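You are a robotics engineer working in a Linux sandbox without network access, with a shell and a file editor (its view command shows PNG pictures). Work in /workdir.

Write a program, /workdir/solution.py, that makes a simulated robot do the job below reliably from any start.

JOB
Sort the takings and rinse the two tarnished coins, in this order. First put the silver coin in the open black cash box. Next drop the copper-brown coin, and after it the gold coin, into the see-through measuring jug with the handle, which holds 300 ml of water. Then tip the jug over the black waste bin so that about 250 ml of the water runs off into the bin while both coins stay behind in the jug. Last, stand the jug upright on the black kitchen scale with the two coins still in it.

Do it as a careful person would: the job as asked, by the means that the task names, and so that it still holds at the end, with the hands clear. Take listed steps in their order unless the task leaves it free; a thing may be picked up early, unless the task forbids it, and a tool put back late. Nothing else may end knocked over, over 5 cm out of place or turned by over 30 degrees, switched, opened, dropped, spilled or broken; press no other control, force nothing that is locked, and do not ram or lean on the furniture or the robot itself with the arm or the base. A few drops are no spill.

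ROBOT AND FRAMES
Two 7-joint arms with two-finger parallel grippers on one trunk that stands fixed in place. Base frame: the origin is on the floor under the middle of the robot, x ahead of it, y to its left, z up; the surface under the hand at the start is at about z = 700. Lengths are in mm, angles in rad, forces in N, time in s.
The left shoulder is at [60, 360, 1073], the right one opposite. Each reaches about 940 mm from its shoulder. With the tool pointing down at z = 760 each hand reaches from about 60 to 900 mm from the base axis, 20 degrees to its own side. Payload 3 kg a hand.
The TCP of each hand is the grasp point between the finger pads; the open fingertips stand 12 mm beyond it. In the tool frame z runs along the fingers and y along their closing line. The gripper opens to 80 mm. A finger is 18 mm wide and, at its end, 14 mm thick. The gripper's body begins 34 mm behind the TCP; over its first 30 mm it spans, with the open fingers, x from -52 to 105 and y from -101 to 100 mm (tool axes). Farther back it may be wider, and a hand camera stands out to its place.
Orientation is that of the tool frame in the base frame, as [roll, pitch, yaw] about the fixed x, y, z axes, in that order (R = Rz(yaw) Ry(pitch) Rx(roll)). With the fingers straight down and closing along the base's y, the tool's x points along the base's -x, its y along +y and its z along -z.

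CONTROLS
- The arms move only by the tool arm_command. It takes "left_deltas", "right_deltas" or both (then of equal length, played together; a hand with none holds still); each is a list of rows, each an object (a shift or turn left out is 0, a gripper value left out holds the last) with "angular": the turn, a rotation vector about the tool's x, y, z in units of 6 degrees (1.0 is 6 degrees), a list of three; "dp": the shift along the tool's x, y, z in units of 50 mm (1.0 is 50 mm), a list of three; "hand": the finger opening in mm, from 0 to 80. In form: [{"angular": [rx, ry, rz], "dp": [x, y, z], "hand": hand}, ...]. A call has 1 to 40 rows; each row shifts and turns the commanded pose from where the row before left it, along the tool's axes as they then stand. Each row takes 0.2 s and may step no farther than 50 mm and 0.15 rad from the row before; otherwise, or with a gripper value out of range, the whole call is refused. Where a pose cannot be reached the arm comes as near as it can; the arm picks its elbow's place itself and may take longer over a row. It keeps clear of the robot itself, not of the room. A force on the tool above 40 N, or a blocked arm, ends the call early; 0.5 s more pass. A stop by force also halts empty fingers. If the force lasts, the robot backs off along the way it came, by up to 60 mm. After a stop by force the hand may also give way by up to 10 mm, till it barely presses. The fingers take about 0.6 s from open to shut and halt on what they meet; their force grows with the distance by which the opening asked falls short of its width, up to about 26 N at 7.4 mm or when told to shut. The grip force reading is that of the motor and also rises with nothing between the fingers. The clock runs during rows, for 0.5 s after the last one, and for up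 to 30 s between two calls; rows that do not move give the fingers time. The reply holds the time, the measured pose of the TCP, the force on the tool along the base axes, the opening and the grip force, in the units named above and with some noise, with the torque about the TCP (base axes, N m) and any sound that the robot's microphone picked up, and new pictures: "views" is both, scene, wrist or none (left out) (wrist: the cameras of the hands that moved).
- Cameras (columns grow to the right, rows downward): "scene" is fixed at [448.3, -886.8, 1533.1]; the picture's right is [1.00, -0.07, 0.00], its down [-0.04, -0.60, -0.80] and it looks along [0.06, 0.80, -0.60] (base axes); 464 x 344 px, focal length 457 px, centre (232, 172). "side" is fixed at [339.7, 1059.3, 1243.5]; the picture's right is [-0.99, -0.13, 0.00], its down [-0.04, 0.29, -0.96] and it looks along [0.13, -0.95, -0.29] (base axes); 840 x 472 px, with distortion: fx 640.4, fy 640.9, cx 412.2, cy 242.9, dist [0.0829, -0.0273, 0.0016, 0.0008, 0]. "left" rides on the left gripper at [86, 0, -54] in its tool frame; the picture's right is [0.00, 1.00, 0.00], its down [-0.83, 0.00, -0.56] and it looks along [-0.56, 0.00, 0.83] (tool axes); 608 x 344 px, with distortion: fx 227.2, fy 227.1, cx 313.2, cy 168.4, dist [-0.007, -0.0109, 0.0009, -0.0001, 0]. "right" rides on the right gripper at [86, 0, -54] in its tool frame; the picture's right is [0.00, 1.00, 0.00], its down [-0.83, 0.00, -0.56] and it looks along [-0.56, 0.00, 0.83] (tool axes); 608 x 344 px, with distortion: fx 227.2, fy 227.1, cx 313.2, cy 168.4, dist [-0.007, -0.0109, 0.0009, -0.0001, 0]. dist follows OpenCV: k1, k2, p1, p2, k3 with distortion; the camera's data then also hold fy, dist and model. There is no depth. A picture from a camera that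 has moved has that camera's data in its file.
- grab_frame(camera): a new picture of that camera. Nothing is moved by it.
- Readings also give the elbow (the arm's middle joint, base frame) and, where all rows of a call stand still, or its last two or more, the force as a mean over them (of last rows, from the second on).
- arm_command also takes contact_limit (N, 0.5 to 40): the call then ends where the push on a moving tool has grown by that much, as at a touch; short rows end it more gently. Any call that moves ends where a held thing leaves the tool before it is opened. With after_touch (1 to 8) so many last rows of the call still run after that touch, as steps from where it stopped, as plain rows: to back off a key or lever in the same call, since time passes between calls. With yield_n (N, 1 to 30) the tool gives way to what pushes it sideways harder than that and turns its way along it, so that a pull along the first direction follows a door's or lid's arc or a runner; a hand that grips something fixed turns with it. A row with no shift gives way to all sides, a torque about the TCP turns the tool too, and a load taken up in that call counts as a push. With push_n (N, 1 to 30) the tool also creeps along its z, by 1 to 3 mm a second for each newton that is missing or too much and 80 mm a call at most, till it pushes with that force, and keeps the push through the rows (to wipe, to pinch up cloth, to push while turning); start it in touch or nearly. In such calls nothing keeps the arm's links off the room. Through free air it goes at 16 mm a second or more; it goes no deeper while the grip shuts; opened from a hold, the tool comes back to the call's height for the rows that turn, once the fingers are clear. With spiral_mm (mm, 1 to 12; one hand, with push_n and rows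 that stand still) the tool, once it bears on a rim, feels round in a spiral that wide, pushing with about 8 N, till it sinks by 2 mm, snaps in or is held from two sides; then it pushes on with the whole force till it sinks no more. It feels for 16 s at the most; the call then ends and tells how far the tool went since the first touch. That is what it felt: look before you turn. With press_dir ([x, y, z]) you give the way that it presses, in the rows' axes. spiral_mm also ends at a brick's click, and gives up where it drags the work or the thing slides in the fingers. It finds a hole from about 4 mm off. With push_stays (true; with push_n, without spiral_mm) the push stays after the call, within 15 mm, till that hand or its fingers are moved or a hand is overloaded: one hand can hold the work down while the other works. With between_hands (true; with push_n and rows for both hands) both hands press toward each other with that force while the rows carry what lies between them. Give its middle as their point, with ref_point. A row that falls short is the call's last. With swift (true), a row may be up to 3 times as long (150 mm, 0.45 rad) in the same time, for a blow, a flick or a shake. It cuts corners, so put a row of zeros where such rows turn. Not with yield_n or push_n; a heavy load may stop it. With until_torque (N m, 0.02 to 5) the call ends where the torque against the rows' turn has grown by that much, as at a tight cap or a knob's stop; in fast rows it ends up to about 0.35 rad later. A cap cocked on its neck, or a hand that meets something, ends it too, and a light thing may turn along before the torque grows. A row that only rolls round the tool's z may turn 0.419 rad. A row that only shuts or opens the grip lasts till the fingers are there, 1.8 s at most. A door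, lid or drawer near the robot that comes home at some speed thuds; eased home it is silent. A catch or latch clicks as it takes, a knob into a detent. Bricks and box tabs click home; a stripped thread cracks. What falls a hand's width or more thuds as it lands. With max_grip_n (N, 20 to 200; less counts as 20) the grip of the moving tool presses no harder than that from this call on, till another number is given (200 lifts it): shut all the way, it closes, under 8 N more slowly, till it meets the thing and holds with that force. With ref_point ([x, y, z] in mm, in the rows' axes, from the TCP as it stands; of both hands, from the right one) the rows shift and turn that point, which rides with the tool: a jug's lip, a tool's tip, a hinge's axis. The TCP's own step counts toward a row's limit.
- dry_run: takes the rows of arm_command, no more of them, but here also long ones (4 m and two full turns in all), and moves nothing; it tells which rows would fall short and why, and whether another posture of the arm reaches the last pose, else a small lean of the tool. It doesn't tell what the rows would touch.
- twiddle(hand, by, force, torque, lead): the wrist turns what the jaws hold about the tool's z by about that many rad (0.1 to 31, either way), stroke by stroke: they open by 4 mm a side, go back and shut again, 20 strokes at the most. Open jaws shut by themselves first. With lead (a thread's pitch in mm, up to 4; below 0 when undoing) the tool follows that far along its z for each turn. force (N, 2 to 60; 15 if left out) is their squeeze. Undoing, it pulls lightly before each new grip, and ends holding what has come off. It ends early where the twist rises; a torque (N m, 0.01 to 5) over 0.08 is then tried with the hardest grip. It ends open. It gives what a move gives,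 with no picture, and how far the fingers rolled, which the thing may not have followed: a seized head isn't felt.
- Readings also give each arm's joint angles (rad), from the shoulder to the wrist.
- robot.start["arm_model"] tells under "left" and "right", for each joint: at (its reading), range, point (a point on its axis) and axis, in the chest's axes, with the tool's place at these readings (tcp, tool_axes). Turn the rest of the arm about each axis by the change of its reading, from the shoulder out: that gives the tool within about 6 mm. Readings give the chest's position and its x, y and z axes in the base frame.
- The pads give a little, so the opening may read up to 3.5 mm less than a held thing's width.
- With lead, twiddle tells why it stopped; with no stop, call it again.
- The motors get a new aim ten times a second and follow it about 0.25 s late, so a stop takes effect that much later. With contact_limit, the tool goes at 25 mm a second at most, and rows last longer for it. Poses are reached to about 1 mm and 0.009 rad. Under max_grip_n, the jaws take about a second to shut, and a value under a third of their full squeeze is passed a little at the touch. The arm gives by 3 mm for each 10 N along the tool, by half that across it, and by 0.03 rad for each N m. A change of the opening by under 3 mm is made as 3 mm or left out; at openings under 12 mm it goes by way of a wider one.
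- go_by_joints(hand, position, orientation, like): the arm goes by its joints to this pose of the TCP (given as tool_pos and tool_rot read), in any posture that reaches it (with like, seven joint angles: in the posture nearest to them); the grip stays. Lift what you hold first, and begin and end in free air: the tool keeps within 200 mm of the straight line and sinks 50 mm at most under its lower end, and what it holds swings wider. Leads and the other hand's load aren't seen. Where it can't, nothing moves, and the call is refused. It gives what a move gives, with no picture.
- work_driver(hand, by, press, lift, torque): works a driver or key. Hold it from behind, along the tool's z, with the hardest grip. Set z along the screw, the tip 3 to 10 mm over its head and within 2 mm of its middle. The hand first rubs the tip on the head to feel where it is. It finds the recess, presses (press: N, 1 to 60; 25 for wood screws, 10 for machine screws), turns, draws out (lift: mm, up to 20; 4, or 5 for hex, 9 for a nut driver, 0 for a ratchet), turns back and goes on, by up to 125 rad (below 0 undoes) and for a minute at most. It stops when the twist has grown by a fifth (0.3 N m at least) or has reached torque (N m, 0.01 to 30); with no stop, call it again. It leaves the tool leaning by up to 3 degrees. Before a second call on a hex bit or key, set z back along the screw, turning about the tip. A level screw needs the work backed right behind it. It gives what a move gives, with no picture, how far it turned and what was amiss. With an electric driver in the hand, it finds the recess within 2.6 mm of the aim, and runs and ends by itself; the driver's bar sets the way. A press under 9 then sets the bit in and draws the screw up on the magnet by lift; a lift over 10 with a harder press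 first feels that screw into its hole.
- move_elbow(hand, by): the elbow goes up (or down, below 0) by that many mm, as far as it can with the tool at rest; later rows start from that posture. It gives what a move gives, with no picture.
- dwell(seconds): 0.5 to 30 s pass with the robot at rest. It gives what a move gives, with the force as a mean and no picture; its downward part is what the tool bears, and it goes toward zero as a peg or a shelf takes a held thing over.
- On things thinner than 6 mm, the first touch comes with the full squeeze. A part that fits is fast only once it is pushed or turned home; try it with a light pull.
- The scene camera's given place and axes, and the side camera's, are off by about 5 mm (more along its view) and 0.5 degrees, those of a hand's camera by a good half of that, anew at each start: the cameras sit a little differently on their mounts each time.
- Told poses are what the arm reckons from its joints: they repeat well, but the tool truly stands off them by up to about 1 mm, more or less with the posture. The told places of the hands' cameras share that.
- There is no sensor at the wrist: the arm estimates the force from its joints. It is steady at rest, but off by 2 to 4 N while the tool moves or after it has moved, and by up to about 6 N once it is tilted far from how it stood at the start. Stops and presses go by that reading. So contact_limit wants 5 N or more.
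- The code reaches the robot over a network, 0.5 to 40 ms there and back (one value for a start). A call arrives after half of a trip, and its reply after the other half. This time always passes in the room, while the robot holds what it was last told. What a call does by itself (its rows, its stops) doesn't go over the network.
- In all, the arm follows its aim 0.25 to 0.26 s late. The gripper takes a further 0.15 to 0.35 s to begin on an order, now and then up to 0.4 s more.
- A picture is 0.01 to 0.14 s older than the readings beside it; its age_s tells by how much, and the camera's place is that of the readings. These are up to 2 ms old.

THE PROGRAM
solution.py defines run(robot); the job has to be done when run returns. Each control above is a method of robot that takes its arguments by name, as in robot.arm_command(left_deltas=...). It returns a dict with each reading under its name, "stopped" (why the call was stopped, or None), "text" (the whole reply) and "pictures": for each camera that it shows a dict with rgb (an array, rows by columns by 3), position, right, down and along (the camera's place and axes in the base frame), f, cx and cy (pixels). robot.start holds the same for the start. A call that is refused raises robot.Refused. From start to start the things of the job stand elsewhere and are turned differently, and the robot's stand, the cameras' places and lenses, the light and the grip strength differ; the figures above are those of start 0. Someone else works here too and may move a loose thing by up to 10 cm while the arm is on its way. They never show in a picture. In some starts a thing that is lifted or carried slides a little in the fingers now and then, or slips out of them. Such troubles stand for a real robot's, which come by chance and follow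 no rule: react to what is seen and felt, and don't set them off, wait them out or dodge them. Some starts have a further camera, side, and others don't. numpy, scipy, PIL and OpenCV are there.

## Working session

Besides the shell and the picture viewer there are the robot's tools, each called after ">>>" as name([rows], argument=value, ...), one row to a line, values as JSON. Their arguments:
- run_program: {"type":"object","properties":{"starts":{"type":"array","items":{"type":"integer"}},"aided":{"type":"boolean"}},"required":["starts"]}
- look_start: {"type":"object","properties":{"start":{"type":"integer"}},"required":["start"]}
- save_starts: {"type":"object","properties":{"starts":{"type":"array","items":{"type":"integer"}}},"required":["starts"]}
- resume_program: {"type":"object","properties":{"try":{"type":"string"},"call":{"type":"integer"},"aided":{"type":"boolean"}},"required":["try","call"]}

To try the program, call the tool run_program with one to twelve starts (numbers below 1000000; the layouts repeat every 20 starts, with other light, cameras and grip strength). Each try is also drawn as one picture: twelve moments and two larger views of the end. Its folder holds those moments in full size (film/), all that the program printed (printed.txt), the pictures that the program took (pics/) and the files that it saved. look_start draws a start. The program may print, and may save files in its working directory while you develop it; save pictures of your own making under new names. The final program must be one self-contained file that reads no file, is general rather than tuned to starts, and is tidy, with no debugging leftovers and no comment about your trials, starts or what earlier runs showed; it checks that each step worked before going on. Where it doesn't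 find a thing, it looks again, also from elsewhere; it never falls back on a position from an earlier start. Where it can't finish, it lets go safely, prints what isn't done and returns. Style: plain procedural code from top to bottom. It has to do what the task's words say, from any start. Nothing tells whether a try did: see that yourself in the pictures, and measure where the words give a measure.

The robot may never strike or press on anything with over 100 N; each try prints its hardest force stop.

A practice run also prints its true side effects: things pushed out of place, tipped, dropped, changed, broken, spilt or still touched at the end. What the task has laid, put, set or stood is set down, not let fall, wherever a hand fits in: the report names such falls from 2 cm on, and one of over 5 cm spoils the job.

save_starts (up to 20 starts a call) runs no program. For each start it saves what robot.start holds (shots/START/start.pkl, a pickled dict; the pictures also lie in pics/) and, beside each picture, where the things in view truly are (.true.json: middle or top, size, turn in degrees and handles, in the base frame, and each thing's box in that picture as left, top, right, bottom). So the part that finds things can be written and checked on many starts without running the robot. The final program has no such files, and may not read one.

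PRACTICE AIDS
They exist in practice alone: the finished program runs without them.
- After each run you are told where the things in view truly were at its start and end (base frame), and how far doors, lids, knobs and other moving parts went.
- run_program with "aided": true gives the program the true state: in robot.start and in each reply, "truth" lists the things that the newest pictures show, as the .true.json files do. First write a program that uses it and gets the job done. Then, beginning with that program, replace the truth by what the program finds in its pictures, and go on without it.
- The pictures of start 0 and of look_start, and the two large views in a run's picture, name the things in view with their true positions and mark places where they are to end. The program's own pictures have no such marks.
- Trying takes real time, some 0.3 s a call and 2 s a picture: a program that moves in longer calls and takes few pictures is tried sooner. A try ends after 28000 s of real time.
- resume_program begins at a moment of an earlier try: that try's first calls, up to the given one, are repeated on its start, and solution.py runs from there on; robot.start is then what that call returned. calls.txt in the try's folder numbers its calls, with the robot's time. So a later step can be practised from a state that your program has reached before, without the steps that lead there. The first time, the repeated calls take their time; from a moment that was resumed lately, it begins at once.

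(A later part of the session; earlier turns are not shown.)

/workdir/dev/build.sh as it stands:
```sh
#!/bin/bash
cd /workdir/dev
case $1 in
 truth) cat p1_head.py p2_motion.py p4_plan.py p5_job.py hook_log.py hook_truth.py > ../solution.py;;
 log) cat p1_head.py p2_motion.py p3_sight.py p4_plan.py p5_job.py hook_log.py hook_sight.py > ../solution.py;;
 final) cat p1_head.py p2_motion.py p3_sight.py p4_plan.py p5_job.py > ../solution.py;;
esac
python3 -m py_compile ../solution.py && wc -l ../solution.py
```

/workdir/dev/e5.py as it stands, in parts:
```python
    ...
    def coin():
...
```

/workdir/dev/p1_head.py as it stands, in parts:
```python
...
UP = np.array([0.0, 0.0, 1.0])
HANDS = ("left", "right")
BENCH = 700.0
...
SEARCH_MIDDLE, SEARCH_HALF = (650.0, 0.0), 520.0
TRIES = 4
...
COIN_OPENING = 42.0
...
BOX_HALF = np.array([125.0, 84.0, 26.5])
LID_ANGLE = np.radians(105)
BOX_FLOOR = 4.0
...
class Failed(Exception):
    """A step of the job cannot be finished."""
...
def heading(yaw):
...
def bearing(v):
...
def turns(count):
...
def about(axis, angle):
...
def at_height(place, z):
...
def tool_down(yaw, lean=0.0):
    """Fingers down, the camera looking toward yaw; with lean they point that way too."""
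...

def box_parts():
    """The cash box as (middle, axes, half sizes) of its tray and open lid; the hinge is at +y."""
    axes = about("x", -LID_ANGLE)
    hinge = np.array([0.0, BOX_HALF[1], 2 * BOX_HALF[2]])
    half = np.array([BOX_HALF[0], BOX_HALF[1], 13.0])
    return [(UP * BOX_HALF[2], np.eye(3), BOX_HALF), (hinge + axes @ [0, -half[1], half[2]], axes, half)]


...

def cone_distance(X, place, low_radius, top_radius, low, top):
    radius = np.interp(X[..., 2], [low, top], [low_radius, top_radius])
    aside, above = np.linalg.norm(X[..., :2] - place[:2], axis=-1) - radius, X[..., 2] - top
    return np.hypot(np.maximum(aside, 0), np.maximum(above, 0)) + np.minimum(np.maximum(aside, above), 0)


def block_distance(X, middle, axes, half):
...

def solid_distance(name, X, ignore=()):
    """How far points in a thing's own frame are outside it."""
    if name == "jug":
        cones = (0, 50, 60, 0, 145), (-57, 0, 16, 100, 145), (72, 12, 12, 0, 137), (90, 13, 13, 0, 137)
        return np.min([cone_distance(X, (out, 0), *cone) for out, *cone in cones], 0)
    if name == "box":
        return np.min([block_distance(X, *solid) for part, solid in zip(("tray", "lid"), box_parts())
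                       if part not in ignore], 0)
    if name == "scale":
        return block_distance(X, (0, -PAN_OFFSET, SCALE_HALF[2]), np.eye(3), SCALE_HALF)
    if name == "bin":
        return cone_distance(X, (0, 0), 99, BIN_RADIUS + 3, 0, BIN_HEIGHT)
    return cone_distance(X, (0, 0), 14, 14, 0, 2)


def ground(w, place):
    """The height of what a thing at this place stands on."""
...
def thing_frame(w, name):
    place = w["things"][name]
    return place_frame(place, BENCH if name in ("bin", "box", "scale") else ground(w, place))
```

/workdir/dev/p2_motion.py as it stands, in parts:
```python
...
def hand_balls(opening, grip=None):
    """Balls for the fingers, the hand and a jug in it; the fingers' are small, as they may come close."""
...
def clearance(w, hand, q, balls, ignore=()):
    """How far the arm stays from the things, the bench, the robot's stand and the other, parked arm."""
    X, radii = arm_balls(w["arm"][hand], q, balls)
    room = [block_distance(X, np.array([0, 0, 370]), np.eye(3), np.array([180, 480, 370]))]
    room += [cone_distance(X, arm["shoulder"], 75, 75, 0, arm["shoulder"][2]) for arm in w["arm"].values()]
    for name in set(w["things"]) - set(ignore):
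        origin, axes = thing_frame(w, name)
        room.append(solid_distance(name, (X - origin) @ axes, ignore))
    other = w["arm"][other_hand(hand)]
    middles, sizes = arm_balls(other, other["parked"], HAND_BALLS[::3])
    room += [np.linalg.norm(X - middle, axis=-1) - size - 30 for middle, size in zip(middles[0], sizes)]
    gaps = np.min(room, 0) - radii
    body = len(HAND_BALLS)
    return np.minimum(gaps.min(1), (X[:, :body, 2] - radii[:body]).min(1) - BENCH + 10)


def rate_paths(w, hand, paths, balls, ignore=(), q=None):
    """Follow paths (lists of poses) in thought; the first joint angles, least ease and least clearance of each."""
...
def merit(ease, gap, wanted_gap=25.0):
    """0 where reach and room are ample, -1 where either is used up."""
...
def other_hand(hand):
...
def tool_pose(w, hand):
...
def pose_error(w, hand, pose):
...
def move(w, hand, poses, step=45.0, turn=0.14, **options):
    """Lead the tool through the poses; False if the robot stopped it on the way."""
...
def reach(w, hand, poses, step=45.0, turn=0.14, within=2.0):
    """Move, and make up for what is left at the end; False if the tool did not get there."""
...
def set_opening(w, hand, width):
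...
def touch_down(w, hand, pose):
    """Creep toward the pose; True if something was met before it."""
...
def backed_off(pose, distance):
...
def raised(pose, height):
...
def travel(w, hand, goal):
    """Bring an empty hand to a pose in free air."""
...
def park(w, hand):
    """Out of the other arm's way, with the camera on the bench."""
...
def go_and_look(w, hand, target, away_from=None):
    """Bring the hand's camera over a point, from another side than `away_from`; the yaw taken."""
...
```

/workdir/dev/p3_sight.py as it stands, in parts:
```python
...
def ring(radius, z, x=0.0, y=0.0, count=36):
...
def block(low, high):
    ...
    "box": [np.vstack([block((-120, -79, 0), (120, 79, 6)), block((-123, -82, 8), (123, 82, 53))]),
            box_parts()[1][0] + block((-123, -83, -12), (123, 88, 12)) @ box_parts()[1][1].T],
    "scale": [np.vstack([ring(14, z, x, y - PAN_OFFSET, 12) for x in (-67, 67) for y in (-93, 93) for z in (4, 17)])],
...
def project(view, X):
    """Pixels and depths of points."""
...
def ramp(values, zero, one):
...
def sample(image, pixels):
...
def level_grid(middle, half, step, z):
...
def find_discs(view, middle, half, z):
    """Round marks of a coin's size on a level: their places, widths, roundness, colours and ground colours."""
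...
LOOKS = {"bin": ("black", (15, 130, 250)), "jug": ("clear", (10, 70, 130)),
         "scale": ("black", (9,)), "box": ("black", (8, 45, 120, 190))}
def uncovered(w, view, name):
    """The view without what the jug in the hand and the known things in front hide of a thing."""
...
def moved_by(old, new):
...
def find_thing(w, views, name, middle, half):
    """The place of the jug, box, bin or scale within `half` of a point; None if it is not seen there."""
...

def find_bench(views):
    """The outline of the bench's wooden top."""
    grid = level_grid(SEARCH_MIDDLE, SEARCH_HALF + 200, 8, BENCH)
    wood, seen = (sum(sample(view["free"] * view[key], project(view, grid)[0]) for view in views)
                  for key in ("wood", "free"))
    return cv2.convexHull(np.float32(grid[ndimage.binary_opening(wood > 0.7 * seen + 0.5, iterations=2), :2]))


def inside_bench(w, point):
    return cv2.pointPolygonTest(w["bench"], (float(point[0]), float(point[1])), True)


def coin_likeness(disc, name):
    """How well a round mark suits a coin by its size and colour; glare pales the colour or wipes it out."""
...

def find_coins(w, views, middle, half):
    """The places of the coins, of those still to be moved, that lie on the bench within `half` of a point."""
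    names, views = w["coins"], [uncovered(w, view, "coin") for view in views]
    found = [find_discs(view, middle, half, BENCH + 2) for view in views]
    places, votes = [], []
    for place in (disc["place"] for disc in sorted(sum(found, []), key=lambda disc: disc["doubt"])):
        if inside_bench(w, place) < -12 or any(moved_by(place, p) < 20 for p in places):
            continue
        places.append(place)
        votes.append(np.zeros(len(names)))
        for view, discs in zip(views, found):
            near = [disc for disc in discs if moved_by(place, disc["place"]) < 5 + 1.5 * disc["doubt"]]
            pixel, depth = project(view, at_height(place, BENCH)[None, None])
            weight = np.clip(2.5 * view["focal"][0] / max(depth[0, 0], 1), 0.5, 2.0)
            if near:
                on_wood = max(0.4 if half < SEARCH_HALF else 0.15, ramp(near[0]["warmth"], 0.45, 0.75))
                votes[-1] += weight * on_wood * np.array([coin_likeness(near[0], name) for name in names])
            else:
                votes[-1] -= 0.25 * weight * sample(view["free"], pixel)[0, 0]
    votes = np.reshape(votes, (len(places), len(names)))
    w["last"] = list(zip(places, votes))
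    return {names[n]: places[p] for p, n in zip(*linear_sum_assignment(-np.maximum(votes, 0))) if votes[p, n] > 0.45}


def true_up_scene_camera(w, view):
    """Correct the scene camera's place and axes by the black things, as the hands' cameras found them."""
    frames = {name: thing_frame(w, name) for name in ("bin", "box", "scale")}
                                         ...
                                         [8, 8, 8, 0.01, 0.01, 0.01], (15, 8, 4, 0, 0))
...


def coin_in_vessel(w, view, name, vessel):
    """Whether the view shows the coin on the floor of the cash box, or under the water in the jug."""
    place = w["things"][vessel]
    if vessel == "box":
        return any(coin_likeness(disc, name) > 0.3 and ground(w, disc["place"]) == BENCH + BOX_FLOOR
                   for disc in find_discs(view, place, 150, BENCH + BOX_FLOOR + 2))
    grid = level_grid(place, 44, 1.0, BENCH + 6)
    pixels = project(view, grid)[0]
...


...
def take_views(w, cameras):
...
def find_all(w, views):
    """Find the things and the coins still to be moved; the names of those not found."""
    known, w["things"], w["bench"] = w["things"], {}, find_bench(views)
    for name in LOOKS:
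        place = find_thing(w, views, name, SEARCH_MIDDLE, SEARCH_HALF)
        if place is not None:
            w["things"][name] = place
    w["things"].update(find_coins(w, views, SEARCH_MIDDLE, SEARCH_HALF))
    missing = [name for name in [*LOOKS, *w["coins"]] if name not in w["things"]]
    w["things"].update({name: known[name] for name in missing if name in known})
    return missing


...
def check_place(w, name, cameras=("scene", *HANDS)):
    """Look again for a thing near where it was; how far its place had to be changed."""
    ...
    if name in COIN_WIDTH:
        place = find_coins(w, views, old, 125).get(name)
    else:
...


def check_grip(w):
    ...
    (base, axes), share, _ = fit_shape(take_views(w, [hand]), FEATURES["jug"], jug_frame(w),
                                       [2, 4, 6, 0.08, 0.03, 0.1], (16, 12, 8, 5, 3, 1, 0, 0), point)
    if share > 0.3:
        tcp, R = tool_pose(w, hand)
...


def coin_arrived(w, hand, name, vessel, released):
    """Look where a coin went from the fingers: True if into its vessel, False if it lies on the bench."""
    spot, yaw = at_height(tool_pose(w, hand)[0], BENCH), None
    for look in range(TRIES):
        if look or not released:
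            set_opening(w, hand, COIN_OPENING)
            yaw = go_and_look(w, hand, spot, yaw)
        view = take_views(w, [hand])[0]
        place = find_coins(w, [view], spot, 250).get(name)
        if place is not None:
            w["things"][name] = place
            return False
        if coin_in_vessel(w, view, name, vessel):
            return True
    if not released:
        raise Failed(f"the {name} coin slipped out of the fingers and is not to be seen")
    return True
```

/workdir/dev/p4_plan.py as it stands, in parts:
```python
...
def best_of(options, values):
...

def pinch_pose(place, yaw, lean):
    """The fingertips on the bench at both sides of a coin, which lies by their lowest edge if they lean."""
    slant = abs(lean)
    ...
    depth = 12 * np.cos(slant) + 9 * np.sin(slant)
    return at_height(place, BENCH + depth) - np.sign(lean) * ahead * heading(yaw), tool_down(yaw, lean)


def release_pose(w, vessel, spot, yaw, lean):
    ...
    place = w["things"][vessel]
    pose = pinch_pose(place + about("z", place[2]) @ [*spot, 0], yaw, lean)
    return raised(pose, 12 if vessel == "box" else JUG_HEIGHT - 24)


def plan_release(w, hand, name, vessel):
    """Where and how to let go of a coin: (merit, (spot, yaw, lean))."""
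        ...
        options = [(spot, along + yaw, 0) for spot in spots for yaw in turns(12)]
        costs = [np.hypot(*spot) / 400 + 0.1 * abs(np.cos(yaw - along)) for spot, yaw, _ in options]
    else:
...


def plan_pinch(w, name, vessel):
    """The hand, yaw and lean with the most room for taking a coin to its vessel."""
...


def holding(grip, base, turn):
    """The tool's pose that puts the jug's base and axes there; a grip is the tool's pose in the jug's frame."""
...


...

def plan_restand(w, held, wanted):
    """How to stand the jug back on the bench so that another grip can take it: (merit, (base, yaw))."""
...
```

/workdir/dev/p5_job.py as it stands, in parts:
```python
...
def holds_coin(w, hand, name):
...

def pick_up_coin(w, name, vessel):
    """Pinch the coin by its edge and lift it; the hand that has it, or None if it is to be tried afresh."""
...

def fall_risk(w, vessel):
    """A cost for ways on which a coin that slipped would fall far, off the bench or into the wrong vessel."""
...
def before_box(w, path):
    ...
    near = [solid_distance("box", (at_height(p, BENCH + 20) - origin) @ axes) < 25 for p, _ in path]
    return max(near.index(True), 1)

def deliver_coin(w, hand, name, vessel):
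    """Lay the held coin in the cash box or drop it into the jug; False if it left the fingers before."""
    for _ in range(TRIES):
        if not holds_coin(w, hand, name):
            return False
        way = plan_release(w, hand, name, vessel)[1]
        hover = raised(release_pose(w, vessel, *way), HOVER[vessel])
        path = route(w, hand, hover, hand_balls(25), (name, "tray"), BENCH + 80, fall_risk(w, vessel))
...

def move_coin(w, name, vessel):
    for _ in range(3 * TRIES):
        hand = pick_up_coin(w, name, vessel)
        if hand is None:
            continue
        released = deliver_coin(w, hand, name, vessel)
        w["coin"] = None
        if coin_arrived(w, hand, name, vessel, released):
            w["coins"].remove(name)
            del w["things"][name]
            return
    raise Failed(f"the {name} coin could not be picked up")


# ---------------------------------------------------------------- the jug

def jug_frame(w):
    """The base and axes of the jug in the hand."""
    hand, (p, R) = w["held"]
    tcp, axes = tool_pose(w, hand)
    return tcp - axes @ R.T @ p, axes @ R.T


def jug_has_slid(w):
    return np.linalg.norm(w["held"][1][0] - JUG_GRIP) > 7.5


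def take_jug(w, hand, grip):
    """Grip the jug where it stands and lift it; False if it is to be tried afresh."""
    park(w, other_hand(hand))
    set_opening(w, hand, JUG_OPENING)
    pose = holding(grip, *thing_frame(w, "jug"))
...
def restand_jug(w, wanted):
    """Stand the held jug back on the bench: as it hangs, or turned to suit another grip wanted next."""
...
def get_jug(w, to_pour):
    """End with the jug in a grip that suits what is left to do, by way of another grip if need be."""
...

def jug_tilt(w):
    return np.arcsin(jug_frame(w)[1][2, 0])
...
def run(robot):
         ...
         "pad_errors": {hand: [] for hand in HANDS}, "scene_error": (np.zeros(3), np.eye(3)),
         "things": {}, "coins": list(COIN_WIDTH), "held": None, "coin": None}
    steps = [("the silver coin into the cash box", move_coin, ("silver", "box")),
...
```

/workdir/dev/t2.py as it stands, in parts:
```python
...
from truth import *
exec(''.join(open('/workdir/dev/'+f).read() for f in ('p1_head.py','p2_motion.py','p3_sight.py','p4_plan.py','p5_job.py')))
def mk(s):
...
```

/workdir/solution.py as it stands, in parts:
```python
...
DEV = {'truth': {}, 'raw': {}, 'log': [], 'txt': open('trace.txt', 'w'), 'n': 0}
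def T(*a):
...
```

```bash
cd /workdir/dev; cp -r /workdir/dev /tmp/dev_v11; python3 - <<'E'
import re
def sub(f,a,b):
    s=open(f).read(); assert s.count(a)==1,(f,a,s.count(a)); open(f,'w').write(s.replace(a,b))
# ---- geometry
sub('p1_head.py','''def box_parts():
    """The cash box as (middle, axes, half sizes) of its tray and open lid; the hinge is at +y."""
    axes = about("x", -LID_ANGLE)
    hinge = np.array([0.0, BOX_HALF[1], 2 * BOX_HALF[2]])
    half = np.array([BOX_HALF[0], BOX_HALF[1], 13.0])
    return [(UP * BOX_HALF[2], np.eye(3), BOX_HALF), (hinge + axes @ [0, -half[1], half[2]], axes, half)]
''','''def open_lid():
    """The middle, axes and half sizes of the cash box's lid; the hinge is at +y."""
    axes = about("x", -LID_ANGLE)
    hinge = np.array([0.0, BOX_HALF[1], 2 * BOX_HALF[2]])
    half = np.array([BOX_HALF[0], BOX_HALF[1], 13.0])
    return hinge + axes @ [0, -half[1], half[2]], axes, half
''')
sub('p1_head.py','''def cone_distance(X, place, low_radius, top_radius, low, top):
    radius = np.interp(X[..., 2], [low, top], [low_radius, top_radius])
    aside, above = np.linalg.norm(X[..., :2] - place[:2], axis=-1) - radius, X[..., 2] - top
    return np.hypot(np.maximum(aside, 0), np.maximum(above, 0)) + np.minimum(np.maximum(aside, above), 0)
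''','''def rim_distance(aside, above):
    return np.hypot(np.maximum(aside, 0), np.maximum(above, 0)) + np.minimum(np.maximum(aside, above), 0)


def cone_distance(X, place, low_radius, top_radius, low, top):
    radius = np.interp(X[..., 2], [low, top], [low_radius, top_radius])
    return rim_distance(np.linalg.norm(X[..., :2] - place[:2], axis=-1) - radius, X[..., 2] - top)
''')
sub('p1_head.py','''def solid_distance(name, X, ignore=()):
    """How far points in a thing's own frame are outside it."""''','''def solid_distance(name, X):
    """How far points in a thing's own frame are outside it, or outside the cash box's lid or the walls of its tray."""''')
sub('p1_head.py','''        return np.min([block_distance(X, *solid) for part, solid in zip(("tray", "lid"), box_parts())
                       if part not in ignore], 0)
''','''        return np.minimum(block_distance(X, UP * BOX_HALF[2], np.eye(3), BOX_HALF), solid_distance("lid", X))
    if name == "lid":
        return block_distance(X, *open_lid())
    if name == "tray":
        aside = np.abs(block_distance(X[..., :2], 0, np.eye(2), BOX_HALF[:2] - 3)) - 3
        return rim_distance(aside, X[..., 2] - 2 * BOX_HALF[2])
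''')
sub('p1_head.py','''else ground(w, place))
''','''else ground(w, place))


def lies_in_box(w, place):
    return ground(w, place) == BENCH + BOX_FLOOR


def things_distance(w, X, ignore):
    """How far points are from the nearest of the known things."""
    distance = np.full(X.shape[:-1], np.inf)
    for name in w["things"]:
        origin, axes = thing_frame(w, name)
        for part in ("tray", "lid") if name == "box" else (name,):
            if part not in ignore:
                distance = np.minimum(distance, solid_distance(part, (X - origin) @ axes))
    return distance
''')
sub('p2_motion.py','''    room = [block_distance(X, np.array([0, 0, 370]), np.eye(3), np.array([180, 480, 370]))]
''','''    room = [things_distance(w, X, ignore), block_distance(X, (0, 0, 370), np.eye(3), (180, 480, 370))]
''')
sub('p2_motion.py','''    for name in set(w["things"]) - set(ignore):
        origin, axes = thing_frame(w, name)
        room.append(solid_distance(name, (X - origin) @ axes, ignore))
''','')
# ---- sight
sub('p3_sight.py','box_parts()[1][0] + block((-123, -83, -12), (123, 88, 12)) @ box_parts()[1][1].T','open_lid()[0] + block((-123, -83, -12), (123, 88, 12)) @ open_lid()[1].T')
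s=open('p3_sight.py').read()
a=s.index('def find_bench'); b=s.index('def inside_bench')
s=s[:a]+'''def find_bench(w, views):
    """The outline of the bench's wooden top, as far as it has been seen."""
    grid, views = level_grid(SEARCH_MIDDLE, SEARCH_HALF + 200, 8, BENCH), [uncovered(w, view, "bench") for view in views]
    wood, seen = (sum(sample(view["free"] * view[key], project(view, grid)[0]) for view in views)
                  for key in ("wood", "free"))
    top = grid[ndimage.binary_opening(wood > 0.7 * seen + 0.5, iterations=2), :2]
    return cv2.convexHull(np.float32(np.vstack([w["bench"], top])))[:, 0]


'''+s[b:]
a=s.index('def find_coins'); b=s.index('def true_up_scene')
s=s[:a]+'''def find_coins(w, views, middle, half, boxed=False):
    """The places of the coins still to be moved that lie within `half` of a point: on the bench, or in the cash box."""
    names, views = w["coins"], [uncovered(w, view, "box" if boxed else "bench") for view in views]
    found = [find_discs(view, middle, half, BENCH + BOX_FLOOR * boxed + 2) for view in views]
    places, votes = [], []
    for place in (disc["place"] for disc in sorted(sum(found, []), key=lambda disc: disc["doubt"])):
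        if inside_bench(w, place) < -12 or lies_in_box(w, place) != boxed or any(moved_by(place, p) < 20 for p in places):
            continue
        vote = np.zeros(len(names))
        for view, discs in zip(views, found):
            near = [disc for disc in discs if moved_by(place, disc["place"]) < 5 + 1.5 * disc["doubt"]]
            pixel, depth = project(view, at_height(place, BENCH)[None, None])
            weight = np.clip(2.5 * view["focal"][0] / max(depth[0, 0], 1), 0.5, 2.0)
            if near:
                on_wood = max(0.4 if half < SEARCH_HALF else 0.15, ramp(near[0]["warmth"], 0.45, 0.75))
                vote += weight * (1 if boxed else on_wood) * np.array([coin_likeness(near[0], name) for name in names])
            else:
                vote -= 0.25 * weight * sample(view["free"], pixel)[0, 0]
        places.append(place)
        votes.append(vote / [1 + (moved_by(w["things"].get(name, place), place) / 350) ** 2 for name in names])
    votes = np.reshape(votes, (len(places), len(names)))
    w["last"] = list(zip(places, votes))
    return {names[n]: places[p] for p, n in zip(*linear_sum_assignment(-np.maximum(votes, 0))) if votes[p, n] > 0.45}


'''+s[b:]
open('p3_sight.py','w').write(s)
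sub('p3_sight.py','''def coin_in_vessel(w, view, name, vessel):
    """Whether the view shows the coin on the floor of the cash box, or under the water in the jug."""
    place = w["things"][vessel]
    if vessel == "box":
        return any(coin_likeness(disc, name) > 0.3 and ground(w, disc["place"]) == BENCH + BOX_FLOOR
                   for disc in find_discs(view, place, 150, BENCH + BOX_FLOOR + 2))
''','''def coin_in_jug(w, view, name):
    """Whether the view shows the coin's colour under the water."""
    place = w["things"]["jug"]
''')
sub('p3_sight.py','''    known, w["things"], w["bench"] = w["things"], {}, find_bench(views)
    for name in LOOKS:
        place = find_thing(w, views, name, SEARCH_MIDDLE, SEARCH_HALF)
        if place is not None:
            w["things"][name] = place
    w["things"].update(find_coins(w, views, SEARCH_MIDDLE, SEARCH_HALF))
    missing = [name for name in [*LOOKS, *w["coins"]] if name not in w["things"]]
    w["things"].update({name: known[name] for name in missing if name in known})
    return missing
''','''    known, w["things"] = w["things"], {}
    for name in LOOKS:
        place = find_thing(w, views, name, SEARCH_MIDDLE, SEARCH_HALF)
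        if place is not None:
            w["things"][name] = place
    missing = [name for name in LOOKS if name not in w["things"]]
    w["things"] = known | w["things"]
    w["bench"] = find_bench(w, views)
    coins = find_coins(w, views, SEARCH_MIDDLE, SEARCH_HALF)
    if "silver" in w["coins"] and "silver" in known and "silver" not in coins:
        coins |= find_silver_in_box(w, views)
    w["things"].update(coins)
    return missing + [name for name in w["coins"] if name not in coins]
''')
sub('p3_sight.py','''def true_up_scene_camera''','''def find_silver_in_box(w, views):
    return {name: place for name, place in find_coins(w, views, w["things"]["box"], 150, True).items() if name == "silver"}


def true_up_scene_camera''')
sub('p3_sight.py','''        place = find_coins(w, views, old, 125).get(name)''','''        place = find_coins(w, views, old, 125, lies_in_box(w, old)).get(name)''')
sub('p3_sight.py','''[2, 4, 6, 0.08, 0.03, 0.1], (16, 12, 8, 5, 3, 1, 0, 0), point)
    if share > 0.3:''','''[2, 0, 5, 0, 0.03, 0], (12, 8, 5, 3, 1, 0), point)
    if share > 0.25:''')
s=open('p3_sight.py').read()
a=s.index('def coin_arrived')
s=s[:a]+'''def coin_arrived(w, hand, name, vessel, released):
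    """Look where a coin went from the fingers: True if into its vessel as meant, False if it has to be taken again."""
    spot, yaw = at_height(tool_pose(w, hand)[0], BENCH), None
    w["things"][name] = at_height(spot, 0)
    for look in range(TRIES):
        if look or not released:
            set_opening(w, hand, COIN_OPENING)
            yaw = go_and_look(w, hand, spot, yaw)
        views = take_views(w, [hand])
        boxed = find_silver_in_box(w, views) if vessel == "box" else {}
        place = (boxed or find_coins(w, views, spot, 250)).get(name)
        if place is not None:
            w["things"][name] = place
            return released and name in boxed
        if vessel == "jug" and coin_in_jug(w, views[0], name):
            return True
    if not released:
        raise Failed(f"the {name} coin slipped out of the fingers and is not to be seen")
    return True


'''
open('p3_sight.py','w').write(s)
# ---- planning
sub('p4_plan.py','''def pinch_pose(place, yaw, lean):
    """The fingertips on the bench at both sides of a coin, which lies by their lowest edge if they lean."""''','''def pinch_pose(point, yaw, lean):
    """The fingertips on the ground at both sides of a coin, which lies by their lowest edge if they lean."""''')
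sub('p4_plan.py','''    return at_height(place, BENCH + depth) - np.sign(lean) * ahead * heading(yaw), tool_down(yaw, lean)
''','''    return point + depth * UP - np.sign(lean) * ahead * heading(yaw), tool_down(yaw, lean)


def press_pose(point, yaw, lean, roll):
    """The shut fingers with their lowest corner on top of a coin."""
    R = tool_down(yaw, lean) @ about("x", roll)
    corner = np.append(np.clip(-R[2, :2] / 0.1, -1, 1) * (8, 12), 12)
    return point + 2 * UP - R @ corner, R
''')
sub('p4_plan.py','''    pose = pinch_pose(place + about("z", place[2]) @ [*spot, 0], yaw, lean)''','''    pose = pinch_pose(at_height(place, BENCH) + about("z", place[2]) @ [*spot, 0], yaw, lean)''')
s=open('p4_plan.py').read()
a=s.index('def plan_pinch'); b=s.index('def holding')
s=s[:a]+'''def coin_merits(w, name, paths, width):
    """For each hand, the merit of each path at a coin; below -9 where it cannot be followed."""
    ratings = [rate_paths(w, hand, paths, hand_balls(width), (name,))[1:] for hand in HANDS]
    return np.array([merit(ease, gap, 18.0) - 9 * ((gap < 0) | (ease < -0.1)) for ease, gap in ratings])


def plan_pinch(w, name, vessel):
    """How to take a coin with the most room, in a hand that reaches its vessel: (merit, hand, (yaw, lean))."""
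    options = list(product(turns(48), (0, 0.1, -0.1, 0.17, -0.17, 0.26, -0.26, 0.38, -0.38)))
    poses = [pinch_pose(thing_frame(w, name)[0], *option) for option in options]
    paths = [[backed_off(pose, back) for back in (130, 80, 35, 0)] for pose in poses]
    values = coin_merits(w, name, paths, COIN_OPENING) - [1.6 * abs(lean) for _, lean in options]
    side = np.argmax(values.max(1) + [0.5 * plan_release(w, hand, name, vessel)[0] for hand in HANDS])
    value, slant = best_of(options, values[side])
    return value, HANDS[side], slant


def plan_slide(w, name, vessel, least):
    """How to slide a coin to where its pinch has more than the least merit: (hand, (yaw, lean, roll), goal) or None."""
    start = thing_frame(w, name)[0]
    goals = level_grid(start, 100, 20, start[2]).reshape(-1, 3)
    room = things_distance(w, np.linspace(start, goals, 15) + UP, (name,))
    goals = [goal for goal, gap in zip(goals, room.min(0))
             if gap > min(12, room[0, 0] - 1) and inside_bench(w, goal) > 25 and moved_by(start, goal) > 10]
    if not goals:
        return None
    slants = list(product(w["things"]["box"][2] + turns(12), (0, 0.17, -0.17)))
    paths = [[pinch_pose(goal, *slant)] for goal in goals for slant in slants]
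    values = coin_merits(w, name, paths, COIN_OPENING).reshape(2, len(goals), -1) - [1.6 * abs(lean) for _, lean in slants]
    releases = np.array([0.5 * plan_release(w, hand, name, vessel)[0] for hand in HANDS])
    values = (values.max(2).T + releases - releases.max()).max(1)
    values = np.where(values > least, values, -9) - [moved_by(start, goal) / 400 for goal in goals]

    slants = product(w["things"]["box"][2] + turns(12), (0, 0.25, -0.25, 0.5, -0.5, -0.75), (0, 0.28, -0.28))
    options = list(product(np.argsort(-values)[:6], slants))
    poses = [press_pose(start, *slant) for _, slant in options]
    paths = [[backed_off(pose, 130), backed_off(pose, 40), pose, (pose[0] + goals[i] - start, pose[1])]
             for pose, (i, _) in zip(poses, options)]
    totals = coin_merits(w, name, paths, 0) + [values[i] - 0.4 * np.hypot(*slant[1:]) for i, slant in options]
    side = np.argmax(totals.max(1))
    total, (i, slant) = best_of(options, totals[side])
    return (HANDS[side], slant, goals[i]) if total > -9 else None


'''+s[b:]
open('p4_plan.py','w').write(s)
# ---- job
s=open('p5_job.py').read()
a=s.index('def pick_up_coin'); b=s.index('def fall_risk')
s=s[:a]+'''def touch_coin(w, hand, name, width, aim, slant):
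    """Bring the fingers down at a coin, looking on the way, till they touch; their pose, or None to try afresh."""
    park(w, other_hand(hand))
    set_opening(w, hand, width)
    pose = aim(thing_frame(w, name)[0], *slant)
    if not travel(w, hand, backed_off(pose, 130)):
        return None
    if check_place(w, "jug") > 12 and np.linalg.norm(w["things"]["jug"][:2] - pose[0][:2]) < 260:
        return None
    for back, leeway in ((130, 12), (28, 6)):
        if not reach(w, hand, [backed_off(pose, back)], step=25) or check_place(w, name, [hand]) > leeway:
            break
        pose = aim(thing_frame(w, name)[0], *slant)
    else:
        reach(w, hand, [raised(pose, 7)], step=8, within=0.7)
        if touch_down(w, hand, raised(pose, -7)) and tool_pose(w, hand)[0][2] < pose[0][2] + (1.5 if width else 3):
            return pose
    move(w, hand, [backed_off(pose, 130)], step=25)
    return None


def slide_coin(w, name, hand, slant, goal):
    """Draw a coin to a free spot with the tip of the shut fingers."""
    if touch_coin(w, hand, name, 0, press_pose, slant):
        p, R = raised(tool_pose(w, hand), -2)
        move(w, hand, [(p, R), (p + goal - thing_frame(w, name)[0], R)], step=4)
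        w["things"][name] = at_height(w["things"][name] + tool_pose(w, hand)[0] - p, 0)
        pose = raised(tool_pose(w, hand), 8)
        move(w, hand, [pose, backed_off(pose, 130)], step=15)


def pick_up_coin(w, name, hand, slant):
    """Pinch the coin by its edge and lift it; False if it is to be tried afresh."""
    pose = touch_coin(w, hand, name, COIN_OPENING, pinch_pose, slant)
    if pose is None:
        return False
    set_opening(w, hand, 0)
    if holds_coin(w, hand, name):
        move(w, hand, [backed_off(pose, 12)], step=4)
    if holds_coin(w, hand, name):
        w["coin"] = hand, name, pose
        move(w, hand, [backed_off(pose, 45)], step=15)
        return True
    set_opening(w, hand, COIN_OPENING)
    move(w, hand, [backed_off(pose, 130)], step=25)
    return False


'''+s[b:]
a=s.index('def move_coin'); b=s.index('# ---------------------------------------------------------------- the jug')
s=s[:a]+'''def move_coin(w, name, vessel):
    """Take a coin to its vessel; one that slips is taken again from where it lands."""
    misses = 0
    for _ in range(4 * TRIES):
        value, hand, slant = plan_pinch(w, name, vessel)
        value -= 0.3 * misses
        slide = plan_slide(w, name, vessel, value + 0.15) if value < -1.15 else None
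        if slide:
            slide_coin(w, name, *slide)
            misses = 0
        elif value < -9:
            break
        elif pick_up_coin(w, name, hand, slant):
            released = deliver_coin(w, hand, name, vessel)
            w["coin"], misses = None, 0
            if coin_arrived(w, hand, name, vessel, released):
                return tick_off(w, name)
        else:
            misses += 1
    if vessel != "box" or not lies_in_box(w, w["things"][name]):
        raise Failed(f"the {name} coin could not be picked up")
    print(f"The {name} coin fell into the cash box and could not be laid down anew.")
    tick_off(w, name)


def tick_off(w, name):
    w["coins"].remove(name)
    del w["things"][name]


'''+s[b:]
open('p5_job.py','w').write(s)
sub('p5_job.py','''        if not holds_coin(w, hand, name):
            return False
        if arrived:
            set_opening''','''        if not holds_coin(w, hand, name) and pose_error(w, hand, pose) > 8:
            return False
        arrived = arrived or not holds_coin(w, hand, name)
        if arrived:
            set_opening''')
sub('p5_job.py','''"things": {}, "coins"''','''"bench": np.zeros((0, 2)), "things": {}, "coins"''')
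sub('p5_job.py','''    return max(near.index(True), 1)''','''    return max(near.index(True), 1)''')
E
sed -i 's/^def plan_pinch_old//' p4_plan.py
cat > t11.py <<'E'
from t2 import *
def bench_for(w):
    a=w['things']['scale'][2]+np.pi/2; g=w['things']['gold'][:2]; f=heading(a)[:2]; l=heading(a+np.pi/2)[:2]
    o=g-f*(35 if abs(a)<0.1 else 40)
    return np.float32([o+l*900,o-l*560,o-l*560+f*900,o+l*900+f*900])
rng=np.random.default_rng(0)
for s in map(int,sys.argv[2:]):
    w=mk(s); w['bench']=bench_for(w)
    for k in range(4):
        if sys.argv[1]=='box':
            loc=np.array([rng.uniform(-108,108),rng.uniform(-67,67),0]); o,ax=thing_frame(w,'box'); n,v='silver','box'
        else:
            a=rng.uniform(0,7); loc=rng.uniform(64,100)*heading(a); o,ax=thing_frame(w,'jug'); n,v='copper','jug'; w['things'].pop('silver',None)
        w['things'][n]=at_height(o+ax@loc,0); t=time.time()
        val,h,sl=plan_pinch(w,n,v); out=f'{s} {np.round(loc[:2])} pinch {val:.2f} {h[0]} {sl[1]}'
        if val<-1.15:
            r=plan_slide(w,n,v,val+0.15)
            if r:
                h,sl,g=r; p=press_pose(thing_frame(w,n)[0],*sl); _,e,gp=rate_paths(w,h,[[backed_off(p,130),backed_off(p,40),p,(p[0]+g-thing_frame(w,n)[0],p[1])]],hand_balls(0),(n,))
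                w['things'][n]=at_height(g,0); v2=plan_pinch(w,n,v)
                out+=f' slide {h[0]} lean {sl[1]} roll {sl[2]} e{e[0]:.2f} g{gp[0]:.0f} to {np.round((g-o)@ax)[:2]} then {v2[0]:.2f} {v2[1][0]} {v2[2][1]}'
            else: out+=' NO SLIDE'
        print(out,round(time.time()-t,1),flush=True)
E
(OMP_NUM_THREADS=1 python3 t11.py box 0 1 2 3 6 10 12 17 18 > /tmp/a.txt 2>&1 & OMP_NUM_THREADS=1 python3 t11.py jug 0 1 2 4 9 10 17 > /tmp/b.txt 2>&1; wait); cat /tmp/a.txt /tmp/b.txt
```

```text
0 [ 30. -31.] pinch -1.27 r -0.17 slide r lean -0.25 roll 0.28 e0.39 g23 to [ 10. -30.] then -0.44 r 0 3.2
0 [-99. -65.] pinch -10.62 r -0.17 slide r lean 0 roll 0.28 e0.33 g2 to [  3. -30.] then -0.18 r 0 3.5
0 [68. 55.] pinch -10.95 r 0.26 NO SLIDE 2.3
0 [23. 31.] pinch -0.93 r 0 0.5
1 [ 9. 58.] pinch -10.80 r 0.38 slide r lean -0.75 roll 0 e0.56 g0 to [-12.  19.] then -0.66 r 0 3.6
1 [ 68. -67.] pinch -10.25 r 0 slide r lean 0 roll -0.28 e0.70 g1 to [  1. -40.] then -0.37 r -0.17 2.7
1 [ 77. -62.] pinch -10.31 r 0 slide r lean -0.25 roll 0.28 e0.76 g4 to [ -1. -20.] then -0.13 r 0 2.8
1 [ 50. -43.] pinch -10.24 r 0 slide r lean -0.25 roll 0.28 e0.77 g17 to [ 10. -22.] then -0.45 r 0 3.0
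2 [78.  6.] pinch -10.33 r 0 slide r lean -0.25 roll 0.28 e0.64 g12 to [6. 3.] then -0.28 r -0.17 2.8
2 [-43. -10.] pinch -10.10 r 0 slide r lean 0 roll -0.28 e0.21 g7 to [ 1. -3.] then -0.27 r -0.17 3.1
2 [-102.  -50.] pinch -10.32 r 0 slide r lean 0 roll -0.28 e0.23 g4 to [-9. -8.] then -0.44 r -0.1 2.7
2 [37. 20.] pinch -1.47 r -0.38 slide r lean 0 roll 0.28 e0.13 g7 to [ 4. -4.] then -0.27 r -0.17 3.1
3 [ 25. -16.] pinch -0.77 r 0 0.5
3 [107.  64.] pinch -11.05 r 0.38 NO SLIDE 2.0
3 [40. 20.] pinch -1.72 r -0.38 slide r lean 0 roll 0.28 e0.39 g3 to [ -2. -23.] then -0.09 r 0 2.8
3 [ 41. -15.] pinch -1.23 r -0.17 slide r lean -0.25 roll 0.28 e0.76 g17 to [ 12. -15.] then -0.41 r 0 2.9
6 [-79.  30.] pinch -10.45 r -0.1 NO SLIDE 2.2
6 [  5. -25.] pinch -0.27 r 0 0.5
6 [-3. 52.] pinch -1.55 r 0.38 NO SLIDE 2.4
6 [ 94. -19.] pinch -10.99 r -0.38 slide r lean -0.5 roll -0.28 e0.25 g3 to [ -8. -23.] then -0.39 r 0 2.6
10 [ 15. -24.] pinch -0.81 r 0.1 0.5
10 [ 20. -22.] pinch -0.90 r 0.1 0.5
10 [-23.  52.] pinch -10.78 r 0.38 NO SLIDE 2.3
10 [-59.  17.] pinch -10.72 r -0.38 NO SLIDE 2.3
12 [-90.  45.] pinch -10.58 l 0.17 NO SLIDE 2.2
12 [ 62. -35.] pinch -10.27 l 0 slide l lean 0 roll 0.28 e0.62 g15 to [  6. -31.] then -0.31 l 0 2.7
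12 [ 81. -59.] pinch -10.26 l 0 slide r lean 0 roll 0.28 e0.53 g5 to [ -1. -25.] then -0.11 r 0 2.6
12 [-35. -47.] pinch -10.27 r 0 slide r lean -0.25 roll -0.28 e0.76 g16 to [ -5. -21.] then -0.23 r 0 2.9
17 [-11.  40.] pinch -10.32 l 0.17 slide l lean -0.75 roll 0 e0.59 g2 to [ 5. 28.] then -0.78 r 0 3.0
17 [-58. -60.] pinch -10.24 l 0 slide r lean -0.25 roll -0.28 e0.77 g7 to [ -7. -23.] then -0.27 l 0 2.8
17 [-21. -40.] pinch -0.91 r 0 0.5
17 [-88.  11.] pinch -10.27 r 0 slide r lean -0.25 roll -0.28 e0.80 g6 to [-0. -4.] then -0.26 r -0.1 2.7
18 [-43.  23.] pinch -10.29 r 0 slide r lean 0 roll -0.28 e0.90 g8 to [ -7. -28.] then -0.32 r 0 3.1
18 [-65.  59.] pinch -10.96 r 0.38 NO SLIDE 2.2
18 [-29. -53.] pinch -10.18 r 0 slide r lean -0.25 roll -0.28 e0.88 g13 to [  3. -22.] then -0.16 r 0 2.8
18 [28. 57.] pinch -10.77 r 0.38 NO SLIDE 2.3
0 [-18. -71.] pinch -11.56 r 0.38 NO SLIDE 2.5
0 [62. 18.] pinch -12.02 l 0.38 NO SLIDE 2.0
0 [ 80. -54.] pinch -1.37 r 0.38 slide r lean 0.5 roll 0.28 e0.24 g9 to [126. -92.] then 0.00 r 0 2.8
0 [-41. -81.] pinch -10.65 r 0.38 slide r lean 0.5 roll 0 e0.29 g7 to [ -94. -114.] then 0.00 l 0 2.9
1 [-77. -60.] pinch -11.63 l 0.17 NO SLIDE 2.6
1 [ 54. -35.] pinch -12.06 l 0.38 NO SLIDE 2.1
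1 [ 63. -18.] pinch -11.98 l 0.38 NO SLIDE 2.0
1 [ 27. -65.] pinch -11.80 r -0.1 NO SLIDE 2.5
2 [ 81. -20.] pinch -11.47 l -0.26 NO SLIDE 2.1
2 [-40.  68.] pinch -11.29 l 0.38 NO SLIDE 2.3
2 [67. 13.] pinch -12.03 l 0.38 NO SLIDE 2.0
2 [ -2. -87.] pinch -10.81 r 0.38 slide l lean 0.5 roll 0.28 e0.44 g6 to [   5. -132.] then 0.00 r 0 3.0
4 [-31. -72.] pinch -11.33 l 0.38 NO SLIDE 2.6
4 [76. 64.] pinch -1.24 r 0.38 slide r lean 0.5 roll 0.28 e0.41 g15 to [104.  93.] then 0.00 r 0 2.8
4 [  8. -87.] pinch -10.82 l 0.38 slide l lean 0.5 roll 0.28 e0.83 g10 to [  -6. -130.] then -0.01 l 0 2.9
4 [  8. -78.] pinch -11.33 l 0.38 slide l lean 0.5 roll 0.28 e0.85 g0 to [   9. -134.] then 0.00 l 0 2.9
9 [53. 73.] pinch -10.68 l 0.38 slide l lean 0.5 roll 0.28 e0.84 g10 to [ 82. 106.] then 0.00 l 0 3.1
9 [-65. -38.] pinch -11.47 r 0.38 NO SLIDE 2.3
9 [-93. -25.] pinch -1.40 r 0.38 slide l lean 0.5 roll 0.28 e0.34 g15 to [-137.  -34.] then 0.00 l 0 3.0
9 [74. 19.] pinch -11.84 r -0.38 NO SLIDE 2.0
10 [-49. -57.] pinch -11.48 l 0.38 NO SLIDE 2.2
10 [-40. -65.] pinch -11.43 l 0.38 NO SLIDE 2.3
10 [-88.  37.] pinch -1.38 l 0.38 slide r lean 0.5 roll 0 e0.28 g5 to [-148.   37.] then -0.14 r 0 3.4
10 [-2. 86.] pinch -10.85 l 0.38 slide l lean 0.5 roll -0.28 e0.01 g3 to [ -2. 146.] then -0.13 l 0 2.8
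17 [78. 52.] pinch -1.52 l 0.38 slide l lean 0.5 roll -0.28 e0.51 g12 to [103.  89.] then 0.00 l 0 2.5
17 [ 52. -51.] pinch -11.58 l 0.38 NO SLIDE 3.2
17 [ 65. -10.] pinch -12.16 l 0.38 NO SLIDE 3.1
17 [-49.  49.] pinch -11.80 l -0.1 NO SLIDE 2.1
```

```bash
cd /workdir/dev; python3 - <<'E'
def sub(f,a,b):
    s=open(f).read(); assert s.count(a)==1,(f,a,s.count(a)); open(f,'w').write(s.replace(a,b))
sub('p4_plan.py','costs = [np.hypot(*spot) / 400 +','costs = [np.hypot(spot[0], spot[1] + 20) / 400 +')
sub('p4_plan.py','''def plan_restand(''','''def plan_shift(w, name):
    """A free place for the jug a little way off, where it is no longer in the way of this coin."""
    places = w["things"]["jug"] + np.vstack([ring(60, 0), ring(100, 0)])
    room = np.min([things_distance(w, places * [1, 1, 0] + UP * (BENCH + z), ("jug", name)) for z in (1, 140)], 0)
    values = [min(gap, 90) + min(inside_bench(w, place), 90) + min(np.linalg.norm((place - w["things"][name])[:2]), 150) / 2
              - moved_by(w["things"]["jug"], place) / 5 for place, gap in zip(places, room)]
    return places[np.argmax(values)]


def plan_restand(''')
sub('p5_job.py','''        elif value < -9:
            break
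''','''        elif value < -1.8 and np.linalg.norm((w["things"]["jug"] - w["things"][name])[:2]) < 130:
            shift_jug(w, name)
            misses = 0
        elif value < -9:
            break
''')
sub('p5_job.py','''def jug_tilt(w):''','''def shift_jug(w, name):
    """Stand the jug away from a coin that lies at its foot."""
    get_jug(w, to_pour=True)
    w["things"]["jug"] = plan_shift(w, name)
    restand_jug(w, w["held"])


def jug_tilt(w):''')
E
sed -i "s/^        else:\n            a=rng/XX/" t11.py; python3 - <<'E'
s=open('/workdir/dev/t11.py').read()
s=s.replace("        else:\n            a=rng.uniform(0,7); loc=rng.uniform(64,100)","        elif sys.argv[1]=='bin':\n            o,ax=thing_frame(w,'bin'); a=bearing(w['things']['gold']-o)+rng.uniform(-.3,.3) if k==0 else a+rng.uniform(-.2,.2); loc=rng.uniform(108,150)*heading(a); n,v='gold','jug'\n        else:\n            a=rng.uniform(0,7); loc=rng.uniform(64,100)")
s=s.replace("else: out+=' NO SLIDE'","else:\n                out+=' NO SLIDE'\n                if sys.argv[1]=='jug':\n                    old=w['things']['jug']; w['things']['jug']=plan_shift(w,n); out+=f\" shift {np.round(w['things']['jug']-old)} then {plan_pinch(w,n,v)[0]:.2f}\"; w['things']['jug']=old")
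open('/workdir/dev/t11.py','w').write(s)
E
(OMP_NUM_THREADS=1 python3 t11.py bin 0 1 2 6 10 > /tmp/a.txt 2>&1 & OMP_NUM_THREADS=1 python3 t11.py jug 0 1 10 17 > /tmp/b.txt 2>&1; wait); cat /tmp/a.txt /tmp/b.txt
```

```text
0 [ -47. -110.] pinch -11.90 r 0.38 NO SLIDE 2.2
0 [-60. -91.] pinch -12.51 r 0.38 NO SLIDE 1.9
0 [ -65. -131.] pinch -1.43 r 0.38 slide r lean 0.5 roll -0.28 e0.47 g14 to [-105. -171.] then 0.00 r 0 2.5
0 [ -56. -127.] pinch -10.85 r 0.38 slide r lean 0.5 roll -0.28 e0.51 g7 to [ -56. -187.] then -0.14 r 0 2.6
1 [-139.  -47.] pinch -1.37 l 0.38 slide l lean 0.5 roll -0.28 e0.39 g13 to [-179.  -87.] then 0.00 l 0 2.6
1 [-97. -47.] pinch -12.51 r 0.38 NO SLIDE 2.0
1 [-90. -62.] pinch -12.41 r 0.38 NO SLIDE 2.1
1 [-89. -73.] pinch -12.12 l 0.38 NO SLIDE 2.2
2 [-115.  -63.] pinch -11.26 l 0.38 slide l lean 0.5 roll -0.28 e0.26 g1 to [-155. -123.] then -0.00 l 0 3.4
2 [-115.  -52.] pinch -11.54 l 0.38 NO SLIDE 2.3
2 [-110.  -26.] pinch -12.23 l 0.38 NO SLIDE 2.0
2 [-129.  -40.] pinch -11.04 l 0.38 slide l lean 0.5 roll 0.28 e0.14 g6 to [-169. -100.] then -0.06 l 0 2.7
6 [ -50. -114.] pinch -11.64 r 0.38 NO SLIDE 2.1
6 [ -32. -146.] pinch -1.25 r 0.38 slide l lean 0.5 roll 0.28 e0.34 g15 to [ -72. -186.] then 0.00 r 0 2.7
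6 [ -19. -134.] pinch -11.00 r 0.38 slide r lean 0.5 roll -0.28 e0.71 g4 to [ -19. -194.] then -0.15 r 0 2.7
6 [  -8. -124.] pinch -11.63 r 0.38 NO SLIDE 2.8
10 [ -89. -106.] pinch -10.87 r 0.38 slide r lean 0.5 roll 0 e0.12 g4 to [-109. -166.] then 0.00 r 0 2.4
10 [-77. -93.] pinch -11.82 r 0.38 NO SLIDE 1.8
10 [ -93. -111.] pinch -1.49 r 0.38 slide r lean 0.5 roll -0.28 e0.39 g10 to [ -93. -171.] then -0.13 r 0 2.4
10 [ -62. -107.] pinch -11.69 r 0.38 NO SLIDE 1.9
0 [-18. -71.] pinch -11.56 r 0.38 NO SLIDE shift [-64. -77.   0.] then 0.00 2.7
0 [62. 18.] pinch -12.02 l 0.38 NO SLIDE shift [ 17. -98.   0.] then -0.60 2.2
0 [ 80. -54.] pinch -1.37 r 0.38 slide r lean 0.5 roll 0.28 e0.24 g9 to [126. -92.] then 0.00 r 0 2.7
0 [-41. -81.] pinch -10.65 r 0.38 slide r lean 0.5 roll 0 e0.29 g7 to [ -94. -114.] then 0.00 l 0 2.7
1 [-77. -60.] pinch -11.63 l 0.17 NO SLIDE shift [39. 46.  0.] then -11.13 2.7
1 [ 54. -35.] pinch -12.06 l 0.38 NO SLIDE shift [-100.    0.    0.] then 0.00 2.4
1 [ 63. -18.] pinch -11.98 l 0.38 NO SLIDE shift [-100.    0.    0.] then 0.00 2.4
1 [ 27. -65.] pinch -11.80 r -0.1 NO SLIDE shift [-100.    0.    0.] then 0.00 3.8
10 [ 81. -20.] pinch -11.64 l -0.26 NO SLIDE shift [10. 59.  0.] then -0.78 2.4
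10 [-40.  68.] pinch -11.24 r 0.38 NO SLIDE shift [-52. -30.   0.] then 0.00 2.6
10 [67. 13.] pinch -12.05 r -0.38 NO SLIDE shift [34. 94.  0.] then -0.34 2.3
10 [ -2. -87.] pinch -10.88 r 0.38 slide l lean 0.5 roll 0.28 e0.15 g8 to [  78. -107.] then 0.00 l 0 2.3
17 [-31. -72.] pinch -11.35 l 0.38 NO SLIDE shift [-30.  52.   0.] then -1.43 2.6
17 [76. 64.] pinch -1.18 r 0.38 slide l lean 0.5 roll 0 e0.46 g15 to [111.  83.] then 0.00 l 0 2.3
17 [  8. -87.] pinch -10.86 l 0.38 NO SLIDE shift [-56.  21.   0.] then -0.27 2.7
17 [  8. -78.] pinch -11.37 l 0.38 NO SLIDE shift [-56.  21.   0.] then -0.27 2.7
```

```bash
cd /workdir/dev; cat > mkres.sh <<'E'
#!/bin/bash
# mkres.sh "python code run on w before the first survey" [nsteps to skip] [last step]
cd /workdir/dev; ./build.sh log
cat >> ../solution.py <<EOF

_survey = survey
def survey(w):
    if not DEV.get('began'):
        DEV['began'] = 1
        steps = inspect.stack(0)[1].frame.f_locals['steps']
        steps[:] = steps[${2:-0}:${3:-5}]
        $1
    _survey(w)
_slide_coin = slide_coin
def slide_coin(w, name, hand, slant, goal):
    T('  SLIDE', name, hand, slant, w['things'][name], goal); _slide_coin(w, name, hand, slant, goal); T('  SLID to', w['things'][name])
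EOF
E
chmod +x mkres.sh; cat >> hook_sight.py <<'E'
_plan_pinch = plan_pinch
def plan_pinch(w, name, vessel):
    r = _plan_pinch(w, name, vessel); T('  PINCH', name, np.round(w['things'][name]), round(r[0], 2), r[1], np.round(r[2], 2)); return r
E
./mkres.sh "w['things']['silver'] = np.array([682., -327, 0])" 0 1
```

```text
1523 ../solution.py
```

>>> resume_program(try="011_start50", call=34, aided=true)

```text
start 50: the program ran to its end; ended at 217 s after 97 calls; force stops 0; side effects: coin was dropped, not set down; picture: runs/013_start50/film.png
truly, at the start (base frame, mm): coin middle [410.0, -107.0, 701.0], turned 115.0 degrees; cash box middle [730.0, -303.0, 726.0], turned 31.0 degrees; coin middle [411.0, -187.0, 701.0], turned -161.0 degrees; measuring jug middle [520.0, -65.0, 772.0], turned -90.0 degrees; coin middle [405.0, 150.0, 701.0], turned -90.0 degrees; waste bin middle [510.0, 350.0, 835.0], turned -90.0 degrees; kitchen scale pan top [778.0, 80.0, 718.0], turned -90.0 degrees
truly, at the end (base frame, mm): coin middle [682.0, -327.0, 705.0], turned 166.0 degrees; cash box middle [730.0, -303.0, 727.0], turned 31.0 degrees; coin middle [411.0, -187.0, 701.0], turned -161.0 degrees; measuring jug middle [520.0, -65.0, 772.0], turned -90.0 degrees; coin middle [405.0, 150.0, 701.0], turned -90.0 degrees; waste bin middle [510.0, 350.0, 835.0], turned -90.0 degrees; kitchen scale pan top [778.0, 80.0, 718.0], turned -90.0 degrees
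truly, parts that move: cash box lid turns from 0 (shut) to 105 (open) degrees: 105 at the start, 105 to 105 on the way, 105 at the end; cash box key turns from 0 (shut) to 90 (open) degrees: 0 at the start, 0 to 0 on the way, 0 at the end; kitchen scale tare button slides from 0 (shut) to 2 (open) mm: -0 at the start, -0 to -0 on the way, -0 at the end
Held up: the silver is not where it was.
Held up: the silver is not where it was.
Held up: the silver is not where it was.
Held up: the silver is not where it was.
Not done: the silver coin into the cash box
```

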